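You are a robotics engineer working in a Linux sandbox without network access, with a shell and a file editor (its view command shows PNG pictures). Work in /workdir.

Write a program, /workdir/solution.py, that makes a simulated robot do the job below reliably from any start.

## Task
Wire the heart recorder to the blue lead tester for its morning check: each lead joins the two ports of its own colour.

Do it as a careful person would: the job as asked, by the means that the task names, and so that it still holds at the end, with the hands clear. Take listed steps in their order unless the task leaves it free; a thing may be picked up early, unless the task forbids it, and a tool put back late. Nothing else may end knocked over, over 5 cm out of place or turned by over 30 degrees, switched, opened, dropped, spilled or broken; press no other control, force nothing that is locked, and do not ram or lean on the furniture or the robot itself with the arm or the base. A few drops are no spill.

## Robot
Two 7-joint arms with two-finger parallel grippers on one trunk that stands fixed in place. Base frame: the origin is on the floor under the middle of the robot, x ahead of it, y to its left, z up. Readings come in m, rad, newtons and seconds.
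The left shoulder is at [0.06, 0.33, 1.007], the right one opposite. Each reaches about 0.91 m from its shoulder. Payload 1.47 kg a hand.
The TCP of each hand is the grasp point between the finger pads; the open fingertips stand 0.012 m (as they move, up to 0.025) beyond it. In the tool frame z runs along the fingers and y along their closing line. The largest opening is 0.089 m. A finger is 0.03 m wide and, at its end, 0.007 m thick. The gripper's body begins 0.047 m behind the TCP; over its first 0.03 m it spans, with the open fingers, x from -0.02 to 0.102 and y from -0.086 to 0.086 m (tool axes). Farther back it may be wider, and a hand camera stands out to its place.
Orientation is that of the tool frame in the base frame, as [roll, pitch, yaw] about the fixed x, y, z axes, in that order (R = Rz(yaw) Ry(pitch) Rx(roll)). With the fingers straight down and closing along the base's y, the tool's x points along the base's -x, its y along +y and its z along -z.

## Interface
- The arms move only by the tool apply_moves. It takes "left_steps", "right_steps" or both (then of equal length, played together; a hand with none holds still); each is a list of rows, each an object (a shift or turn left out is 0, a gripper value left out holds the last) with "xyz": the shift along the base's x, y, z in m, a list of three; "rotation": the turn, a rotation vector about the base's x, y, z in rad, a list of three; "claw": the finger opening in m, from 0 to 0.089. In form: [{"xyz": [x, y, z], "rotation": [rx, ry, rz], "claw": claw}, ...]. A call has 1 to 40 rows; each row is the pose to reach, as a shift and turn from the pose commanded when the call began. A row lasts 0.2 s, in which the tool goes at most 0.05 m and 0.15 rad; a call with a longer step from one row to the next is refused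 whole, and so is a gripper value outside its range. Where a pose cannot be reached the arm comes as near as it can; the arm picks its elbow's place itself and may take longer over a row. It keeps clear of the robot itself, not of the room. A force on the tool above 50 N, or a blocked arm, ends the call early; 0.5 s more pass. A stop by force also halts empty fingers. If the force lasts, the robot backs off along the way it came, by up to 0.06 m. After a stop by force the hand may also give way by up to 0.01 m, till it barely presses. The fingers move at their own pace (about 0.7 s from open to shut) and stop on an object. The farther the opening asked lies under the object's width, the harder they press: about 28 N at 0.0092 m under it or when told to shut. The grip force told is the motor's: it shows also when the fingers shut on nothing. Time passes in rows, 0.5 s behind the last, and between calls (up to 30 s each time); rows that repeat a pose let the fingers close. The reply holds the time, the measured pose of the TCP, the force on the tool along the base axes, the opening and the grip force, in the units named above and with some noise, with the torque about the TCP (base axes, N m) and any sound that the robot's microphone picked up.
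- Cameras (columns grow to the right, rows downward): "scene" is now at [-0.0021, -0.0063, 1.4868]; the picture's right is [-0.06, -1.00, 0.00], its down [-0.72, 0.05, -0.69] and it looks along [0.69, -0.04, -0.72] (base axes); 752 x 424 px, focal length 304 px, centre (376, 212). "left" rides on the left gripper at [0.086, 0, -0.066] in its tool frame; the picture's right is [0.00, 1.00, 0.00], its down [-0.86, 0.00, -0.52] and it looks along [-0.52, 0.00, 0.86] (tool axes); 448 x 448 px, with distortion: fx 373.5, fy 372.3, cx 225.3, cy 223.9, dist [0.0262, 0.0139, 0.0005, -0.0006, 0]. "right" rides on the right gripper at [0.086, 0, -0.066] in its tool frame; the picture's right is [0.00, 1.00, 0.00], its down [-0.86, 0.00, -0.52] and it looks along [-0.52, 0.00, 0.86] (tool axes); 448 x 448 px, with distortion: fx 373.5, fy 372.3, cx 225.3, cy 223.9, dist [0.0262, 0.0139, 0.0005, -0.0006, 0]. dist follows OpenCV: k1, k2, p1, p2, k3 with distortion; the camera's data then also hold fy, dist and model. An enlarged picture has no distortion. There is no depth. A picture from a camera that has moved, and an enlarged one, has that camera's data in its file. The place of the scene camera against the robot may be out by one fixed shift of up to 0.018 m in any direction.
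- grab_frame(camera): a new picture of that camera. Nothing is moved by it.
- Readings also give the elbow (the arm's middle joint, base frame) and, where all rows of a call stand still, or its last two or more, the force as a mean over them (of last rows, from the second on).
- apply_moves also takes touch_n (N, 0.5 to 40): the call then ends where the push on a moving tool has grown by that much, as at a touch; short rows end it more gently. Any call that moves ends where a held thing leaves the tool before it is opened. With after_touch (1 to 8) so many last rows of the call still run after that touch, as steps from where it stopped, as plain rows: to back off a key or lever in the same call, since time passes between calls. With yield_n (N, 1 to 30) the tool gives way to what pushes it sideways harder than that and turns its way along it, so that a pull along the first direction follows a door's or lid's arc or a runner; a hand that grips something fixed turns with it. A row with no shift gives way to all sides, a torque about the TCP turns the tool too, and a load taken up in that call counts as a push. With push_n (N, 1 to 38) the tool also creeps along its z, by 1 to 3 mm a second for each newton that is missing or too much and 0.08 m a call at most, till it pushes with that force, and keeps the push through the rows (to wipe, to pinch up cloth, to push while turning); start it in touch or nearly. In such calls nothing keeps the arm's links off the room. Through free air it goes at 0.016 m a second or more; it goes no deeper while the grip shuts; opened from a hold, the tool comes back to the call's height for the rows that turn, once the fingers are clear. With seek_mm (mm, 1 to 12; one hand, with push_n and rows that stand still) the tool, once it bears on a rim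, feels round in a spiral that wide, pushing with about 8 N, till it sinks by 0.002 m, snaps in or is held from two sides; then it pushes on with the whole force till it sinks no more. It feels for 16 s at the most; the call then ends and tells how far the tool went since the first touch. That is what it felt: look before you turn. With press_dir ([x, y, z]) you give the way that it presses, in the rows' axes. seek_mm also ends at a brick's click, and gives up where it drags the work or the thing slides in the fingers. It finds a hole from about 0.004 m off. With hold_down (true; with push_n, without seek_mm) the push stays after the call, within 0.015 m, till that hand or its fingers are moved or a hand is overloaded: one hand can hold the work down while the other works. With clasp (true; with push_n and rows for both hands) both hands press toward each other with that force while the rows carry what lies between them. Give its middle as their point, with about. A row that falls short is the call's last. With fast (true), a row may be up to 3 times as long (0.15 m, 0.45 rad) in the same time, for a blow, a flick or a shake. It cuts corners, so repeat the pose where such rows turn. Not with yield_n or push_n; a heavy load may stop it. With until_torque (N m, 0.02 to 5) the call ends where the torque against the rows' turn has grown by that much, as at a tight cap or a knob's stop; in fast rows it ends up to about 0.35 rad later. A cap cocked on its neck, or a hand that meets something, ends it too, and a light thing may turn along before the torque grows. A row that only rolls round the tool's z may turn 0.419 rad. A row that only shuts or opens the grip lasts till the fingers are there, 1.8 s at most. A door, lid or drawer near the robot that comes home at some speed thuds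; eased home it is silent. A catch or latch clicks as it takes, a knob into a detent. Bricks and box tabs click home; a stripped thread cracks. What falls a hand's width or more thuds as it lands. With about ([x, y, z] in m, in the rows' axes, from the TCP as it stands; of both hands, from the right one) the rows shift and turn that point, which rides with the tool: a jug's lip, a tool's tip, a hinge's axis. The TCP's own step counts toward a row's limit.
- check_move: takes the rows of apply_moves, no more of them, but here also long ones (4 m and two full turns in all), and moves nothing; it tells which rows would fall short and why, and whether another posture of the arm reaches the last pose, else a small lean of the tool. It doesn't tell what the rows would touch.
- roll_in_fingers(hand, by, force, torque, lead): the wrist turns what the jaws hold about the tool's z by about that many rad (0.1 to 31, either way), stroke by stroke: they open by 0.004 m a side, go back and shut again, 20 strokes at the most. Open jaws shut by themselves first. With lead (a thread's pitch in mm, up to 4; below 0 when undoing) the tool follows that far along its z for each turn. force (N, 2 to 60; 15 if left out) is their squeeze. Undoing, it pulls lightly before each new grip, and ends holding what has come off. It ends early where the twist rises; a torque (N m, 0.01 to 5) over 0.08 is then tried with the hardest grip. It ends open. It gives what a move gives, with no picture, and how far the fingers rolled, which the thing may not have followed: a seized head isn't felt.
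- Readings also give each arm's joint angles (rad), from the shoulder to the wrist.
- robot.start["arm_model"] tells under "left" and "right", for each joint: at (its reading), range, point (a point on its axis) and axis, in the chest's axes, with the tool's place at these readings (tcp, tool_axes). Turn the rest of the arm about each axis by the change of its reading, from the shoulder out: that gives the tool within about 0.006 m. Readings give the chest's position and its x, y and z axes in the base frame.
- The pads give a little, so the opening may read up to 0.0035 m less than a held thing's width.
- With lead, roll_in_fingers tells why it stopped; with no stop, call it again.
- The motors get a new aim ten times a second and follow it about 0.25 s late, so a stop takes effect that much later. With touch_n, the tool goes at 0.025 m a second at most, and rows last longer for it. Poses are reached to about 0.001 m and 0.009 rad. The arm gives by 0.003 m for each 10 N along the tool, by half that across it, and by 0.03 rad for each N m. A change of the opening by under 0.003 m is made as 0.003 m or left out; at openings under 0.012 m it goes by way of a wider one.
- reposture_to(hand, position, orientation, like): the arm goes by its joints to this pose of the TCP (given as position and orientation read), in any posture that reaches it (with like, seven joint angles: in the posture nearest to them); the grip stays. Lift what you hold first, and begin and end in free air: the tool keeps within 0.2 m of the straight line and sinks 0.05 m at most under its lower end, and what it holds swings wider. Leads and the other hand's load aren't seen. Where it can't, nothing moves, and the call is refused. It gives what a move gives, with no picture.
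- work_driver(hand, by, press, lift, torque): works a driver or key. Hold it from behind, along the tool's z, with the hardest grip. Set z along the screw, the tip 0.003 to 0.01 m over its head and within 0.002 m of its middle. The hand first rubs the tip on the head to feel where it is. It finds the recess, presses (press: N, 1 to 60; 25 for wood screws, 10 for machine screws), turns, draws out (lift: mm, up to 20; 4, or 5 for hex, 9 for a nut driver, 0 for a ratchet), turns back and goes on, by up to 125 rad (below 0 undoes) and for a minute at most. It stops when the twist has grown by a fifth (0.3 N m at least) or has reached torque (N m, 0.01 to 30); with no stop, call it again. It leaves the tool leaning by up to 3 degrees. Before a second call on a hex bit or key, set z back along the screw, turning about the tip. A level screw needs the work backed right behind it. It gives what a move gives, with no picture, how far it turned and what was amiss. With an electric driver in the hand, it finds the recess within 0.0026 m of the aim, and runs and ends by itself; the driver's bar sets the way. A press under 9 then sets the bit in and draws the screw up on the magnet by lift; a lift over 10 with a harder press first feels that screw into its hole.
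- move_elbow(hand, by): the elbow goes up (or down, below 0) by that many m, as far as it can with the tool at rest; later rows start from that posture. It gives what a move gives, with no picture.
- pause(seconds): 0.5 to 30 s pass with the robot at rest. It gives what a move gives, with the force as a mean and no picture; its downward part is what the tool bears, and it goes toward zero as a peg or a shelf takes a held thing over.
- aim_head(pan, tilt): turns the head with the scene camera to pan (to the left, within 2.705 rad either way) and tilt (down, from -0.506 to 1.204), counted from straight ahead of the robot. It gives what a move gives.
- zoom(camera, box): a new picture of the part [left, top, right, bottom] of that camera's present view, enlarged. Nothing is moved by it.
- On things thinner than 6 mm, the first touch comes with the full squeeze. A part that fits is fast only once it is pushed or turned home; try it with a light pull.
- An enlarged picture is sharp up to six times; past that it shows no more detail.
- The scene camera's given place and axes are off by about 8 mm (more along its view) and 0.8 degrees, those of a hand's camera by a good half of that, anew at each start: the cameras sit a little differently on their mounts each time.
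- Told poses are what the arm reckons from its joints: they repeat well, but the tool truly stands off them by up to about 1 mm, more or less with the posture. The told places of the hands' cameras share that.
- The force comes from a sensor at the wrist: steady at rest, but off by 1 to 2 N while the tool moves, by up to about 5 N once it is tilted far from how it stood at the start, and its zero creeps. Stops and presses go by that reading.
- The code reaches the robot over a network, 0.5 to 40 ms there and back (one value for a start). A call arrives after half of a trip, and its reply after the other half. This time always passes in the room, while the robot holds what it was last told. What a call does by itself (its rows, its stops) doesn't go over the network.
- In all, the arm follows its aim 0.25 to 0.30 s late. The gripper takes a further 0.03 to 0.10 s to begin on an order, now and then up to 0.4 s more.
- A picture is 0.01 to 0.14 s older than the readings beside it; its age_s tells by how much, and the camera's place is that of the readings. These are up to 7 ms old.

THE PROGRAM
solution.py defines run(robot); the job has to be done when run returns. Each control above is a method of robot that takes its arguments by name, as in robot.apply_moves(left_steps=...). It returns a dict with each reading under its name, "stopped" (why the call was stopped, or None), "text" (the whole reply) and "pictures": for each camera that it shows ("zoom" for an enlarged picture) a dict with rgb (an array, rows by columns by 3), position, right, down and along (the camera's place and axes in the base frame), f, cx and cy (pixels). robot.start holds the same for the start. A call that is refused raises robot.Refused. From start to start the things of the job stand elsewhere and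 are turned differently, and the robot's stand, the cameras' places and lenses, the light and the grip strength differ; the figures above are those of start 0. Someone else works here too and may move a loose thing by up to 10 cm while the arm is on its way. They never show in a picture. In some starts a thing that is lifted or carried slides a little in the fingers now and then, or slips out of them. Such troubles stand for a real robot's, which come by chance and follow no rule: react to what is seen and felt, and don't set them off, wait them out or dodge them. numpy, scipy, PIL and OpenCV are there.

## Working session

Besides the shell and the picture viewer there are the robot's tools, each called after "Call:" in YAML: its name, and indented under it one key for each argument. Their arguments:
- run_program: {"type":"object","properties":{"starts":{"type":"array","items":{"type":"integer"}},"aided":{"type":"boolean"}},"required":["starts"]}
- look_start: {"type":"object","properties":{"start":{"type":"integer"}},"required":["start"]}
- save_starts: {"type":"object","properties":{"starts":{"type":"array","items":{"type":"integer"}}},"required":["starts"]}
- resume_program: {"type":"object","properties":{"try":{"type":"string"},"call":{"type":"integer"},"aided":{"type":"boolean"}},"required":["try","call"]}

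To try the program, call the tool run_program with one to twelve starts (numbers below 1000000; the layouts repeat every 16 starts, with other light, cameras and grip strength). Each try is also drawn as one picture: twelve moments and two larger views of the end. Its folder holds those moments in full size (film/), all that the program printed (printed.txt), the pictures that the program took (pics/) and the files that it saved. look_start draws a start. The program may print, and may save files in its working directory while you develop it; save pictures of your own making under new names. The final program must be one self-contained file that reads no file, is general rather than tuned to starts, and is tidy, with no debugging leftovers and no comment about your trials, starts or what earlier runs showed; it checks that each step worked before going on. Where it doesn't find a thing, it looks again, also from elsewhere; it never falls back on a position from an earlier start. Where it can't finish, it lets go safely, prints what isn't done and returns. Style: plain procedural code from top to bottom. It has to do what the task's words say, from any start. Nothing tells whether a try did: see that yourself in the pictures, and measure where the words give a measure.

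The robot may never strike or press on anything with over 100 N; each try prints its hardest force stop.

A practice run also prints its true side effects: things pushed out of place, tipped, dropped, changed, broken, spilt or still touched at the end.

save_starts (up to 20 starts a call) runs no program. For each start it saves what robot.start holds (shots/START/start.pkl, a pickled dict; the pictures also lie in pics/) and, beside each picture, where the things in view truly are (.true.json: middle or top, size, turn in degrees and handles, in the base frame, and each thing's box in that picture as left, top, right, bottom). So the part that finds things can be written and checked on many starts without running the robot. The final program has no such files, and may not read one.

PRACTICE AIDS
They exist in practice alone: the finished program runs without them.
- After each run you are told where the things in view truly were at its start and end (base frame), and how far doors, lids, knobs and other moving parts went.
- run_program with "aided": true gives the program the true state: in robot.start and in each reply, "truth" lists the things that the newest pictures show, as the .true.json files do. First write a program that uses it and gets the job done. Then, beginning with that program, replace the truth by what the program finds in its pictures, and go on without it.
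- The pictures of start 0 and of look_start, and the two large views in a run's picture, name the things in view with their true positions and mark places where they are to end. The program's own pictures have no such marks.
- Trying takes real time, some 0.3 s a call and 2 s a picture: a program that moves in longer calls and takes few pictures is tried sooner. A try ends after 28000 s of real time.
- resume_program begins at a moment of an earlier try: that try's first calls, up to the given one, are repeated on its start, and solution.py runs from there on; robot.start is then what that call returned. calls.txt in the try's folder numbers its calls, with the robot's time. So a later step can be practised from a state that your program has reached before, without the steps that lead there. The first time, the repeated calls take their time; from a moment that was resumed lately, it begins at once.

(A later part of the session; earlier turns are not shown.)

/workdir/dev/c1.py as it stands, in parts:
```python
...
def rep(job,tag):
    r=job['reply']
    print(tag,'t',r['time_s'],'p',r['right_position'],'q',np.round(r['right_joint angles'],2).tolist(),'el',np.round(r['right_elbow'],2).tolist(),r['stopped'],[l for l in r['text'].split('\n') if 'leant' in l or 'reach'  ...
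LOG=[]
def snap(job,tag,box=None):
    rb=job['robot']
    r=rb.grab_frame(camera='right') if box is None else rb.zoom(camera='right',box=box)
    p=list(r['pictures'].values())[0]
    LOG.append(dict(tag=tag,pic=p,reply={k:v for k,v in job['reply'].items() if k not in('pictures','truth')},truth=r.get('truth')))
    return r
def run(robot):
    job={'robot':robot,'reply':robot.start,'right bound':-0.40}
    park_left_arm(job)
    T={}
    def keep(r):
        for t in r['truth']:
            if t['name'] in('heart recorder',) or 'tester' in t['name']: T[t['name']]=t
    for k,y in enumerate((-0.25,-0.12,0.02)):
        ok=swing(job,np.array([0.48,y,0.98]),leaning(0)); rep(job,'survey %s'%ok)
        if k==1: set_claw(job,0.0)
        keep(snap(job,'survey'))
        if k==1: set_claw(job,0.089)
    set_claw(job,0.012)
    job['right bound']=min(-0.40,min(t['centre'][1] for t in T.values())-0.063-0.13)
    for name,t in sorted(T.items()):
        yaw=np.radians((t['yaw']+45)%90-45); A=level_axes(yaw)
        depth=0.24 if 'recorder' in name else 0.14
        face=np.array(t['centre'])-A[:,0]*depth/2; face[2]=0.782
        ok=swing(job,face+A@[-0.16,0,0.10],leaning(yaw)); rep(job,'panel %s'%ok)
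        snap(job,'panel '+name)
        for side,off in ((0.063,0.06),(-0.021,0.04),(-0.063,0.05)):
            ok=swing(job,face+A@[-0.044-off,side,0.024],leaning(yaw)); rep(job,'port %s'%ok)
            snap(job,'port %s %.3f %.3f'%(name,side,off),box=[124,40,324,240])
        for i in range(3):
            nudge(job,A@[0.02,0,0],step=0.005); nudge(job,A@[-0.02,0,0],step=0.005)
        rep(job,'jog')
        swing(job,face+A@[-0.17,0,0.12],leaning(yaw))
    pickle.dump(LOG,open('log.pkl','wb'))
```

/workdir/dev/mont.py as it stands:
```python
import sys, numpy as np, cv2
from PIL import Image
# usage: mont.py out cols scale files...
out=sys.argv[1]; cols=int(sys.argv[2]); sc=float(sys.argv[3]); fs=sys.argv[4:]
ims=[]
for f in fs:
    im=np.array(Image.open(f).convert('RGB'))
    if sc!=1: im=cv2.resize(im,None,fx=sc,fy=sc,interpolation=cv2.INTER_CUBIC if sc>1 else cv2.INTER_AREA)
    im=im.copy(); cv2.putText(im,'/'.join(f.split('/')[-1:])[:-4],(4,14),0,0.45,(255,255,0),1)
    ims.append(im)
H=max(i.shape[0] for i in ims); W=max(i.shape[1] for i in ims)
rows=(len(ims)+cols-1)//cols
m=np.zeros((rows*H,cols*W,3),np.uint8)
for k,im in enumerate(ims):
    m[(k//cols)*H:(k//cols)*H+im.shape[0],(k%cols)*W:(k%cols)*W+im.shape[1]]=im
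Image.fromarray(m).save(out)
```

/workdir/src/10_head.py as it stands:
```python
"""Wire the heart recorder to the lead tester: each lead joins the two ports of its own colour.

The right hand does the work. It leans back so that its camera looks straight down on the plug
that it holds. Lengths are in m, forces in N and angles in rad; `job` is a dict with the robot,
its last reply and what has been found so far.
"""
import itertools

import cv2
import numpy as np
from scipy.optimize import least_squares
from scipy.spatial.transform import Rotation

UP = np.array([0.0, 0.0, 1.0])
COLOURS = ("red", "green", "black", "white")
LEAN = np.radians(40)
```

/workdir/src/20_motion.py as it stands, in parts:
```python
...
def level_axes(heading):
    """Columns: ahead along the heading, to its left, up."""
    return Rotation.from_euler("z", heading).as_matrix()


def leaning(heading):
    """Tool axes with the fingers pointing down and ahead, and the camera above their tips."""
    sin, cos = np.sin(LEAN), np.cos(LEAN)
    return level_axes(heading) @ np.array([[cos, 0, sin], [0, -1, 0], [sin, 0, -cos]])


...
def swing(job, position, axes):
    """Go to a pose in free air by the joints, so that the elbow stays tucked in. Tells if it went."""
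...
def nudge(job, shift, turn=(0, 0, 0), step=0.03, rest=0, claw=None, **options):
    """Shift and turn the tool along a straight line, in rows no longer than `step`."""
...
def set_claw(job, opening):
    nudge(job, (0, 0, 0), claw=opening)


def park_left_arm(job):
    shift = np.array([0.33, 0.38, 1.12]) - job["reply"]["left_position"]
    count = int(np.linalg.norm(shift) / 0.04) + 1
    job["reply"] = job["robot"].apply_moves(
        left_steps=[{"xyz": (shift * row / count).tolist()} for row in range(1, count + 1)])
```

Call:
run_program:
  starts: [16,17,18,19]
  aided: true

```text
start 16: the program ran to its end; ended at 48 s after 40 calls; force stops 0; side effects: none; picture: runs/012_start16/film.png
truly, at the start (base frame, m): green lead middle [0.546, -0.152, 0.742]; green plug middle [0.564, 0.043, 0.746], turned -119.0 degrees; green plug middle [0.529, -0.347, 0.746], turned 0.0 degrees; white lead middle [0.585, -0.051, 0.743]; white plug middle [0.576, 0.14, 0.746], turned -2.0 degrees; white plug middle [0.581, -0.241, 0.746], turned -10.0 degrees; red lead middle [0.638, -0.152, 0.743]; red plug middle [0.624, 0.042, 0.746], turned -4.0 degrees; red plug middle [0.654, -0.345, 0.746], turned 76.0 degrees; black lead middle [0.642, -0.077, 0.743]; black plug middle [0.637, 0.119, 0.746], turned 14.0 degrees; black plug middle [0.654, -0.272, 0.746], turned -23.0 degrees; round tape measure middle [0.6, 0.23, 0.749], turned -90.0 degrees; lead tester middle [0.759, -0.194, 0.782], turned -94.0 degrees; rounds card middle [0.645, 0.329, 0.797], turned -180.0 degrees
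truly, at the end (base frame, m): green lead middle [0.546, -0.152, 0.742]; green plug middle [0.564, 0.043, 0.746], turned -119.0 degrees; green plug middle [0.529, -0.347, 0.746], turned 0.0 degrees; white lead middle [0.585, -0.051, 0.743]; white plug middle [0.576, 0.14, 0.746], turned -2.0 degrees; white plug middle [0.581, -0.241, 0.746], turned -10.0 degrees; red lead middle [0.638, -0.152, 0.743]; red plug middle [0.624, 0.042, 0.746], turned -4.0 degrees; red plug middle [0.654, -0.345, 0.746], turned 76.0 degrees; black lead middle [0.642, -0.077, 0.743]; black plug middle [0.637, 0.119, 0.746], turned 14.0 degrees; black plug middle [0.654, -0.272, 0.746], turned -23.0 degrees; lead tester middle [0.759, -0.194, 0.782], turned -94.0 degrees; heart recorder middle [0.815, 0.032, 0.783], turned -88.0 degrees; round tape measure middle [0.6, 0.23, 0.749], turned -90.0 degrees; small ward tablet middle [0.645, 0.405, 0.802], turned -180.0 degrees
survey True t 7.0 p [0.4804, -0.2501, 0.9801] q [-0.21, -0.56, 0.5, 2.78, 0.3, 0.2, 0.04] el [-0.05, -0.28, 1.28] None []
survey True t 8.6 p [0.4801, -0.1197, 0.98] q [-0.32, -0.48, 0.86, 2.6, -0.07, 0.26, 0.66] el [-0.03, -0.26, 1.28] None []
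survey True t 13.4 p [0.4803, 0.0202, 0.9798] q [0.68, -0.0, 0.14, 2.19, -0.91, 0.64, 1.48] el [0.1, -0.29, 1.3] None []
panel True t 16.9 p [0.5351, 0.0226, 0.8826] q [1.7, 0.52, -1.04, 2.2, -0.26, 0.15, 1.05] el [0.08, -0.16, 1.25] None []
port True t 18.8 p [0.5891, 0.087, 0.8062] q [0.97, 0.69, -0.31, 1.76, -0.98, 0.31, 1.63] el [0.2, -0.15, 1.2] None []
port True t 20.0 p [0.6113, 0.0039, 0.8063] q [1.1, 0.67, -0.62, 1.95, -0.8, 0.05, 1.46] el [0.19, -0.15, 1.21] None []
port True t 21.1 p [0.6038, -0.0385, 0.8064] q [1.21, 0.67, -0.78, 2.11, -0.57, -0.09, 1.24] el [0.17, -0.15, 1.21] None []
jog t 29.5 p [0.6033, -0.0386, 0.8063] q [1.22, 0.67, -0.78, 2.12, -0.55, -0.09, 1.23] el [0.17, -0.14, 1.21] None []
panel True t 32.4 p [0.5295, -0.1787, 0.8821] q [1.92, 0.37, -1.51, 2.64, 0.03, -0.13, 0.57] el [0.07, -0.21, 1.28] None []
port True t 34.1 p [0.5896, -0.119, 0.8062] q [1.29, 0.63, -0.83, 2.33, 0.03, -0.19, 0.73] el [0.15, -0.15, 1.22] None []
port True t 35.4 p [0.6042, -0.2054, 0.8065] q [0.95, 0.52, -0.64, 2.4, 0.11, -0.32, 0.43] el [0.19, -0.2, 1.24] None []
port True t 36.4 p [0.5911, -0.2451, 0.8059] q [0.82, 0.46, -0.61, 2.48, 0.02, -0.39, 0.4] el [0.2, -0.23, 1.25] None []
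jog t 44.9 p [0.5911, -0.2451, 0.8065] q [0.81, 0.46, -0.6, 2.48, 0.03, -0.38, 0.39] el [0.2, -0.23, 1.25] None []

start 17: the program ran to its end; ended at 46 s after 40 calls; force stops 0; side effects: none; picture: runs/012_start17/film.png
truly, at the start (base frame, m): green lead middle [0.558, -0.301, 0.742]; green plug middle [0.565, -0.107, 0.746], turned -1.0 degrees; green plug middle [0.564, -0.495, 0.746], turned 8.0 degrees; white lead middle [0.596, -0.224, 0.742]; white plug middle [0.584, -0.03, 0.746], turned 5.0 degrees; white plug middle [0.595, -0.418, 0.746], turned -3.0 degrees; red lead middle [0.641, -0.351, 0.742]; red plug middle [0.614, -0.157, 0.746], turned 14.0 degrees; red plug middle [0.667, -0.545, 0.746], turned 14.0 degrees; black lead middle [0.618, -0.113, 0.742]; black plug middle [0.544, 0.069, 0.746], turned 24.0 degrees; black plug middle [0.672, -0.301, 0.746], turned 24.0 degrees; round tape measure middle [0.6, 0.08, 0.749], turned -90.0 degrees; rounds card middle [0.645, 0.179, 0.797], turned -180.0 degrees; small ward tablet middle [0.645, 0.255, 0.802], turned -180.0 degrees
truly, at the end (base frame, m): green lead middle [0.558, -0.301, 0.742]; green plug middle [0.565, -0.107, 0.746], turned -1.0 degrees; green plug middle [0.564, -0.495, 0.746], turned 8.0 degrees; white lead middle [0.596, -0.224, 0.742]; white plug middle [0.584, -0.03, 0.746], turned 5.0 degrees; white plug middle [0.595, -0.418, 0.746], turned -3.0 degrees; red lead middle [0.641, -0.351, 0.742]; red plug middle [0.614, -0.157, 0.746], turned 14.0 degrees; black lead middle [0.618, -0.113, 0.742]; black plug middle [0.544, 0.069, 0.746], turned 24.0 degrees; black plug middle [0.672, -0.301, 0.746], turned 24.0 degrees; lead tester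 middle [0.788, -0.348, 0.782], turned -95.0 degrees; heart recorder middle [0.836, -0.116, 0.783], turned -87.0 degrees; orange clipboard pen flap middle [0.587, 0.46, 0.793], turned to 90.0 degrees (shut 0.0, open 91.0); round tape measure middle [0.6, 0.08, 0.749], turned -90.0 degrees
truly, parts that move: orange clipboard pen flap turns from 0 (shut) to 91 (open) degrees: 90 at the start, 90 to 90 on the way, 90 at the end
survey True t 6.0 p [0.48, -0.2501, 0.9795] q [-0.19, -0.55, 0.48, 2.79, 0.24, 0.19, 0.08] el [-0.05, -0.28, 1.28] None []
survey True t 7.4 p [0.4797, -0.1197, 0.9802] q [-0.31, -0.48, 0.86, 2.6, -0.07, 0.26, 0.66] el [-0.03, -0.26, 1.28] None []
survey True t 12.3 p [0.4797, 0.0204, 0.9797] q [0.66, -0.0, 0.16, 2.19, -0.9, 0.64, 1.48] el [0.1, -0.29, 1.3] None []
panel True t 15.9 p [0.5561, -0.1307, 0.8821] q [1.62, 0.34, -1.2, 2.49, -0.06, -0.12, 0.56] el [0.1, -0.21, 1.28] None []
port True t 17.2 p [0.6097, -0.0653, 0.8055] q [1.2, 0.66, -0.72, 2.19, -0.01, -0.16, 0.68] el [0.17, -0.15, 1.21] None []
port True t 18.3 p [0.6325, -0.147, 0.8064] q [0.88, 0.58, -0.58, 2.25, -0.14, -0.26, 0.58] el [0.21, -0.2, 1.23] None []
port True t 19.4 p [0.6255, -0.1904, 0.8066] q [0.7, 0.51, -0.44, 2.33, -0.01, -0.32, 0.35] el [0.22, -0.23, 1.24] None []
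jog t 27.5 p [0.6253, -0.1905, 0.8065] q [0.7, 0.51, -0.44, 2.33, 0.0, -0.32, 0.34] el [0.21, -0.23, 1.24] None []
panel True t 31.5 p [0.5582, -0.3279, 0.8819] q [1.15, 0.09, -1.1, 2.66, 0.09, -0.25, 0.07] el [0.12, -0.3, 1.3] None []
port True t 33.1 p [0.6207, -0.2701, 0.8061] q [0.62, 0.48, -0.47, 2.4, 0.04, -0.35, 0.31] el [0.22, -0.25, 1.25] None []
port True t 34.7 p [0.6331, -0.356, 0.8062] q [0.06, 0.46, -0.09, 2.37, 0.06, -0.38, 0.02] el [0.24, -0.32, 1.25] None []
port True t 35.8 p [0.6193, -0.3968, 0.8057] q [-0.21, 0.44, 0.09, 2.4, 0.02, -0.4, -0.08] el [0.23, -0.36, 1.25] None []
jog t 43.8 p [0.6194, -0.3961, 0.8062] q [-0.2, 0.44, 0.09, 2.4, 0.02, -0.4, -0.07] el [0.23, -0.36, 1.25] None []

start 18: the program ran to its end; ended at 51 s after 40 calls; force stops 0; side effects: none; picture: runs/012_start18/film.png
truly, at the start (base frame, m): green lead middle [0.669, -0.386, 0.742]; green plug middle [0.669, -0.19, 0.746], turned 6.0 degrees; green plug middle [0.669, -0.582, 0.746], turned 6.0 degrees; white lead middle [0.56, -0.229, 0.742]; white plug middle [0.542, -0.034, 0.746], turned 11.0 degrees; white plug middle [0.578, -0.424, 0.746], turned 11.0 degrees; red lead middle [0.633, -0.307, 0.743]; red plug middle [0.63, -0.111, 0.746], turned 4.0 degrees; red plug middle [0.632, -0.503, 0.746], turned 5.0 degrees; black lead middle [0.622, -0.192, 0.742]; black plug middle [0.595, 0.002, 0.746], turned 14.0 degrees; black plug middle [0.649, -0.386, 0.746], turned 15.0 degrees; round tape measure middle [0.6, 0.08, 0.749], turned -90.0 degrees; rounds card middle [0.645, 0.179, 0.797], turned -180.0 degrees; thick memo pad middle [0.695, 0.073, 0.748], turned -87.0 degrees; small ward tablet middle [0.645, 0.255, 0.802], turned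 -180.0 degrees
truly, at the end (base frame, m): green lead middle [0.669, -0.386, 0.742]; green plug middle [0.669, -0.19, 0.746], turned 6.0 degrees; white lead middle [0.56, -0.229, 0.742]; white plug middle [0.542, -0.034, 0.746], turned 11.0 degrees; white plug middle [0.578, -0.424, 0.746], turned 11.0 degrees; red lead middle [0.633, -0.307, 0.743]; red plug middle [0.63, -0.111, 0.746], turned 4.0 degrees; red plug middle [0.632, -0.503, 0.746], turned 5.0 degrees; black lead middle [0.622, -0.192, 0.742]; black plug middle [0.595, 0.002, 0.746], turned 14.0 degrees; black plug middle [0.649, -0.386, 0.746], turned 15.0 degrees; lead tester middle [0.79, -0.374, 0.783], turned -100.0 degrees; heart recorder middle [0.821, -0.134, 0.783], turned -88.0 degrees; orange clipboard pen flap middle [0.587, 0.46, 0.793], turned to 90.0 degrees (shut 0.0, open 91.0); round tape measure middle [0.6, 0.08, 0.749], turned -90.0 degrees
truly, parts that move: orange clipboard pen flap turns from 0 (shut) to 91 (open) degrees: 90 at the start, 90 to 90 on the way, 90 at the end
survey True t 7.2 p [0.4796, -0.2506, 0.9802] q [-0.2, -0.56, 0.48, 2.79, 0.24, 0.18, 0.09] el [-0.05, -0.28, 1.28] None []
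survey True t 8.7 p [0.4798, -0.1197, 0.9806] q [-0.32, -0.48, 0.87, 2.6, -0.06, 0.27, 0.65] el [-0.03, -0.26, 1.28] None []
survey True t 13.4 p [0.4803, 0.0208, 0.9798] q [0.65, 0.0, 0.17, 2.19, -0.91, 0.64, 1.48] el [0.1, -0.29, 1.3] None []
panel True t 17.2 p [0.5412, -0.1438, 0.8821] q [1.76, 0.34, -1.32, 2.56, 0.02, -0.14, 0.51] el [0.09, -0.21, 1.28] None []
port True t 18.8 p [0.5946, -0.0787, 0.8057] q [1.23, 0.63, -0.74, 2.26, 0.03, -0.2, 0.65] el [0.16, -0.15, 1.22] None []
port True t 19.9 p [0.6177, -0.1611, 0.8065] q [0.88, 0.54, -0.55, 2.32, 0.05, -0.29, 0.41] el [0.2, -0.2, 1.23] None []
port True t 20.9 p [0.6096, -0.2043, 0.8068] q [0.72, 0.48, -0.46, 2.4, 0.03, -0.36, 0.31] el [0.21, -0.23, 1.25] None []
jog t 29.0 p [0.6087, -0.2045, 0.8057] q [0.72, 0.48, -0.45, 2.4, 0.04, -0.36, 0.3] el [0.21, -0.23, 1.25] None []
panel True t 36.0 p [0.5636, -0.3339, 0.882] q [1.29, 0.17, -1.25, 2.63, 0.06, -0.22, 0.21] el [0.13, -0.28, 1.29] None []
port True t 37.5 p [0.6297, -0.2818, 0.8059] q [0.74, 0.54, -0.62, 2.36, -0.01, -0.32, 0.48] el [0.22, -0.23, 1.24] None []
port True t 38.8 p [0.6347, -0.3677, 0.8062] q [0.21, 0.47, -0.26, 2.36, 0.03, -0.36, 0.17] el [0.24, -0.31, 1.24] None []
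port True t 39.9 p [0.6175, -0.4076, 0.8056] q [-0.04, 0.44, -0.09, 2.41, 0.0, -0.4, 0.06] el [0.23, -0.34, 1.25] None []
jog t 49.1 p [0.6171, -0.4074, 0.8061] q [-0.04, 0.44, -0.09, 2.41, 0.0, -0.4, 0.06] el [0.23, -0.34, 1.25] None []

start 19: the program ran to its end; ended at 48 s after 40 calls; force stops 0; side effects: none; picture: runs/012_start19/film.png
truly, at the start (base frame, m): green lead middle [0.551, -0.2, 0.742]; green plug middle [0.544, -0.004, 0.746], turned 8.0 degrees; green plug middle [0.558, -0.396, 0.746], turned 8.0 degrees; white lead middle [0.582, -0.093, 0.742]; white plug middle [0.578, 0.103, 0.746], turned 7.0 degrees; white plug middle [0.585, -0.289, 0.746], turned 7.0 degrees; red lead middle [0.628, -0.075, 0.742]; red plug middle [0.626, 0.121, 0.746], turned 6.0 degrees; red plug middle [0.63, -0.271, 0.746], turned 7.0 degrees; black lead middle [0.658, -0.078, 0.742]; black plug middle [0.658, 0.118, 0.746], turned 5.0 degrees; black plug middle [0.658, -0.274, 0.746], turned 6.0 degrees; round tape measure middle [0.6, 0.23, 0.749], turned -90.0 degrees; rounds card middle [0.645, 0.329, 0.797], turned -180.0 degrees; thick memo pad middle [0.695, 0.223, 0.748], turned -87.0 degrees; small ward tablet middle [0.645, 0.405, 0.802], turned -180.0 degrees
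truly, at the end (base frame, m): green lead middle [0.551, -0.2, 0.742]; green plug middle [0.544, -0.004, 0.746], turned 8.0 degrees; white lead middle [0.582, -0.093, 0.742]; white plug middle [0.578, 0.103, 0.746], turned 7.0 degrees; white plug middle [0.585, -0.289, 0.746], turned 7.0 degrees; red lead middle [0.628, -0.075, 0.742]; red plug middle [0.626, 0.121, 0.746], turned 6.0 degrees; red plug middle [0.63, -0.271, 0.746], turned 7.0 degrees; black lead middle [0.658, -0.078, 0.742]; black plug middle [0.658, 0.118, 0.746], turned 5.0 degrees; black plug middle [0.658, -0.274, 0.746], turned 6.0 degrees; lead tester middle [0.778, -0.204, 0.782], turned -92.0 degrees; heart recorder middle [0.81, 0.019, 0.783], turned -93.0 degrees; small ward tablet middle [0.645, 0.405, 0.802], turned -180.0 degrees
survey True t 7.1 p [0.4801, -0.2507, 0.9796] q [-0.19, -0.55, 0.47, 2.79, 0.26, 0.18, 0.06] el [-0.05, -0.29, 1.28] None []
survey True t 8.6 p [0.4803, -0.1196, 0.9795] q [-0.32, -0.48, 0.86, 2.6, -0.05, 0.26, 0.64] el [-0.03, -0.26, 1.28] None []
survey True t 13.4 p [0.4798, 0.0206, 0.9798] q [0.65, -0.0, 0.17, 2.19, -0.9, 0.64, 1.48] el [0.1, -0.29, 1.3] None []
panel True t 16.9 p [0.5302, 0.0336, 0.8823] q [1.68, 0.51, -1.0, 2.14, -0.41, 0.26, 1.27] el [0.09, -0.16, 1.25] None []
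port True t 18.7 p [0.59, 0.0937, 0.8063] q [0.94, 0.7, -0.22, 1.7, -0.98, 0.45, 1.7] el [0.21, -0.15, 1.2] None []
port True t 20.0 p [0.6047, 0.0088, 0.8061] q [1.1, 0.66, -0.57, 1.93, -0.87, 0.16, 1.6] el [0.18, -0.15, 1.21] None []
port True t 21.1 p [0.5927, -0.0329, 0.806] q [1.22, 0.64, -0.76, 2.07, -0.86, 0.03, 1.6] el [0.16, -0.15, 1.22] None []
jog t 29.5 p [0.5926, -0.0329, 0.8065] q [1.23, 0.64, -0.77, 2.08, -0.85, 0.03, 1.59] el [0.16, -0.15, 1.22] None []
panel True t 32.8 p [0.548, -0.1964, 0.8818] q [1.72, 0.3, -1.38, 2.6, 0.04, -0.16, 0.44] el [0.1, -0.23, 1.28] None []
port True t 34.4 p [0.6059, -0.1347, 0.8054] q [1.15, 0.61, -0.75, 2.31, 0.04, -0.22, 0.62] el [0.17, -0.16, 1.22] None []
port True t 35.7 p [0.6236, -0.2202, 0.8066] q [0.75, 0.52, -0.51, 2.35, 0.06, -0.33, 0.35] el [0.21, -0.22, 1.24] None []
port True t 36.7 p [0.6117, -0.2616, 0.8058] q [0.56, 0.45, -0.39, 2.43, 0.04, -0.39, 0.25] el [0.22, -0.26, 1.25] None []
jog t 45.1 p [0.6121, -0.2611, 0.8058] q [0.55, 0.45, -0.39, 2.43, 0.05, -0.39, 0.24] el [0.22, -0.26, 1.25] None []
```

```bash
cd /workdir; ls runs
```

```text
002_start0
003_start0
004_start0
005_start0
006_start0
007_start0
008_start0
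009_start0
009_start2
009_start5
009_start8
010_start3
011_start3
012_start16
012_start17
012_start18
012_start19
```

```bash
cd /workdir; sed -i "s/^    print(tag,'t',r\['time_s'\]/    if r['stopped'] or 'False' in tag or 'leant' in r['text']: print(tag,'t',r['time_s']/" dev/c1.py; python3 - <<'EOF'
s=open('/workdir/dev/c1.py').read()
s=s.replace("""        for i in range(3):
            nudge(job,A@[0.02,0,0],step=0.005); nudge(job,A@[-0.02,0,0],step=0.005)
        rep(job,'jog')
""","")
open('/workdir/dev/c1.py','w').write(s)
EOF
cat src/10_head.py src/20_motion.py dev/c1.py > solution.py; ls runs/012_start16 runs/012_start16/pics; python3 dev/mont.py dev/a.png 4 0.9 $(ls runs/012_start17/pics/*.png | grep -v 000_)
```

```text
runs/012_start16:
calls.txt
film
film.png
log.pkl
pics
printed.txt
solution.py

runs/012_start16/pics:
000_left.json
000_left.png
000_right.json
000_right.png
000_scene.json
000_scene.png
004_right.json
004_right.png
007_right.json
007_right.png
011_right.json
011_right.png
014_right.json
014_right.png
017_zoom.json
017_zoom.png
019_zoom.json
019_zoom.png
021_zoom.json
021_zoom.png
032_right.json
032_right.png
034_zoom.json
034_zoom.png
037_zoom.json
037_zoom.png
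039_zoom.json
039_zoom.png
```

View /workdir/dev/a.png

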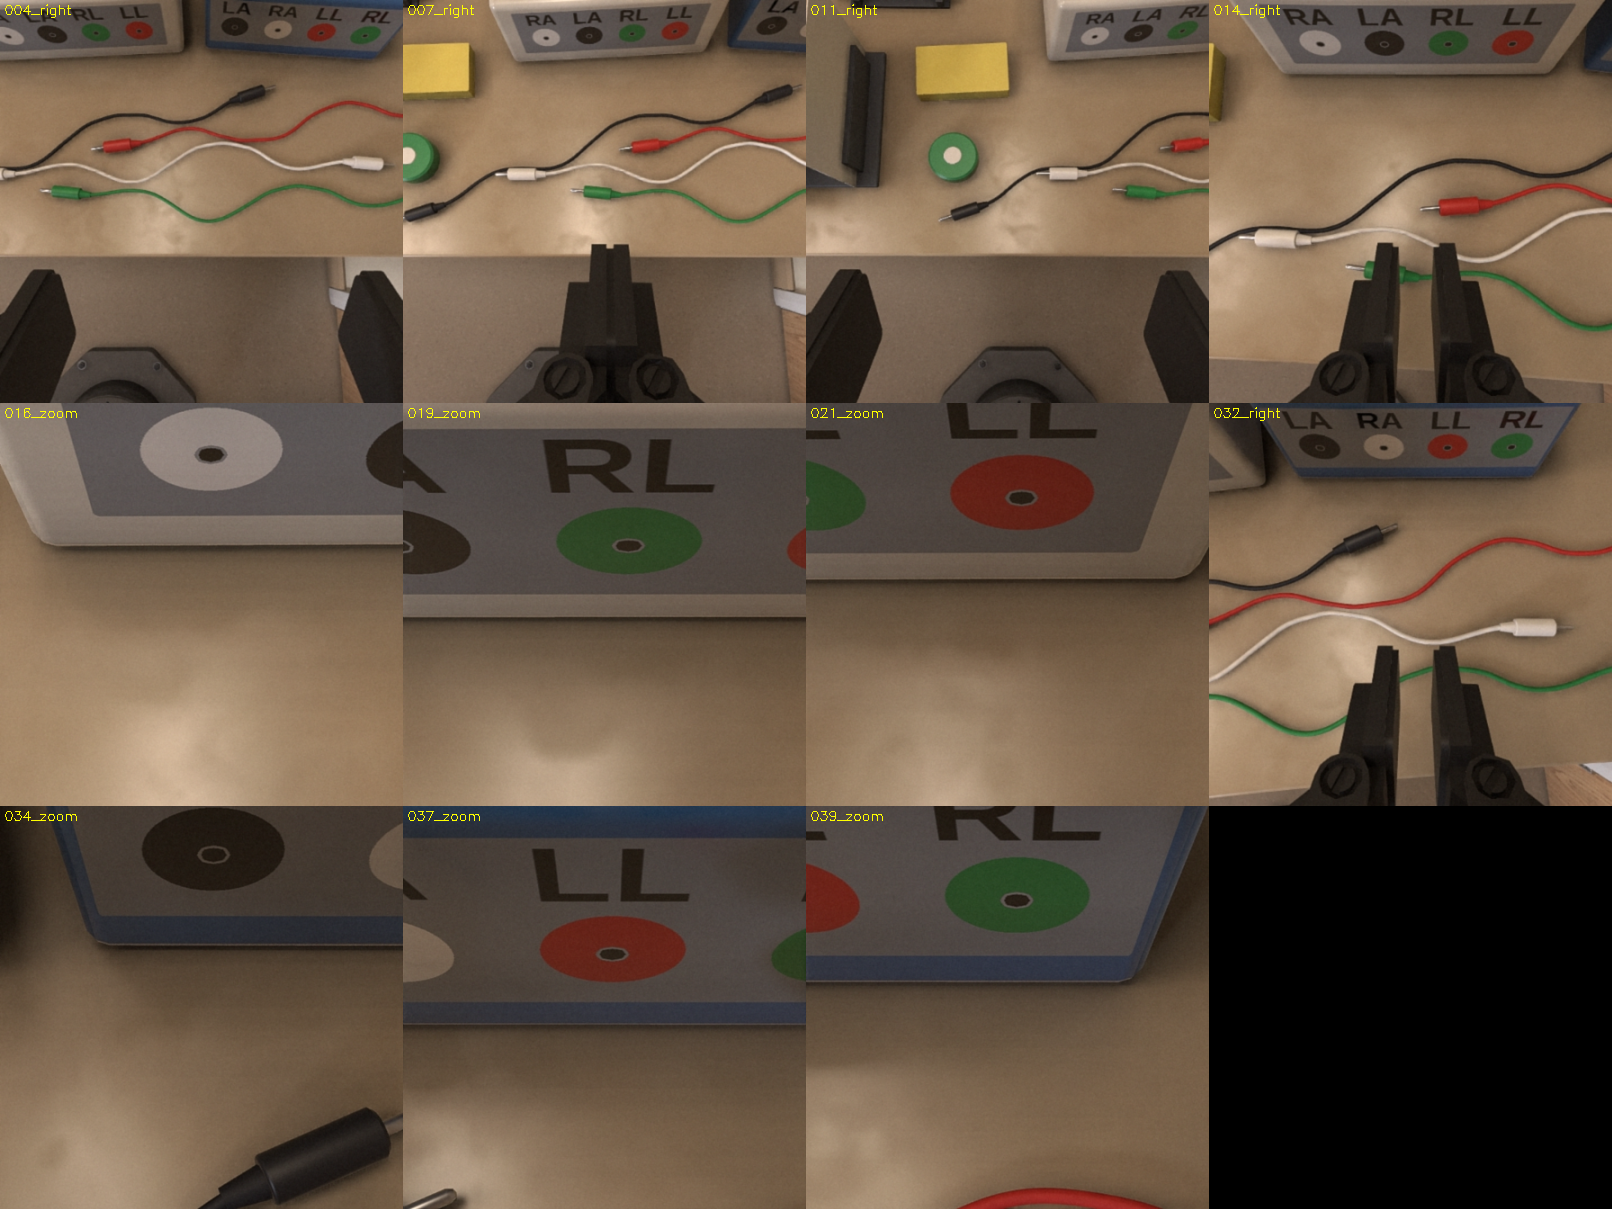

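```bash
cd /workdir; python3 - <<'EOF'
s=open('/workdir/dev/c1.py').read()
s=s[:s.index("def run(robot):")]+'''def run(robot):
    job={'robot':robot,'reply':robot.start,'right bound':-0.40}
    park_left_arm(job)
    T={}; P={}
    def keep(r):
        for t in r['truth']:
            if t['name'] in('heart recorder',) or 'tester' in t['name']: T[t['name']]=t
            if 'plug' in t['name']: P[(t['name'],round(t['centre'][1],2))]=t
    for k,y in enumerate((-0.27,-0.13,0.01)):
        ok=swing(job,np.array([0.51,y,0.99]),leaning(0)); rep(job,'survey %s'%ok)
        if k==1: set_claw(job,0.0)
        keep(snap(job,'survey'))
        if k==1: set_claw(job,0.089)
    job['right bound']=min(-0.40,min(t['centre'][1] for t in T.values())-0.063-0.13)
    for name,t in sorted(T.items()):
        yaw=np.radians((t['yaw']+45)%90-45); A=level_axes(yaw)
        depth=0.24 if 'recorder' in name else 0.14
        face=np.array(t['centre'])-A[:,0]*depth/2; face[2]=0.782
        ok=swing(job,face+A@[-0.14,0,0.10],leaning(yaw)); rep(job,'panel %s'%ok)
        keep(snap(job,'panel '+name))
        set_claw(job,0.012)
        for side,off in ((0.063,0.05),(0.021,0.04),(-0.021,0.03),(-0.063,0.04)):
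            ok=swing(job,face+A@[-0.044-off,side,0.024],leaning(yaw)); rep(job,'port %s'%ok)
            snap(job,'port %s %.3f %.3f'%(name,side,off),box=[104,10,344,250])
        swing(job,face+A@[-0.17,0,0.12],leaning(yaw))
        set_claw(job,0.089)
    for side in (1,-1):
      for key,t in sorted(P.items()):
        other=[u for k,u in P.items() if k[0]==key[0] and k!=key]
        s=np.sign(t['centre'][1]-other[0]['centre'][1]) if other else (1 if t['centre'][1]>-0.2 else -1)
        if s!=side: continue
        A=level_axes(s*np.pi/2)
        ok=swing(job,np.array(t['centre'])+A@[-0.03,0,0.125],leaning(s*np.pi/2)); rep(job,'plug %s'%ok)
        snap(job,'plug '+key[0])
      swing(job,np.array([0.55,-0.15,0.9]),leaning(0))
    pickle.dump(LOG,open('log.pkl','wb'))
'''
open('/workdir/dev/c1.py','w').write(s)
EOF
cat src/10_head.py src/20_motion.py dev/c1.py > solution.py
```

```text
(no output)
```

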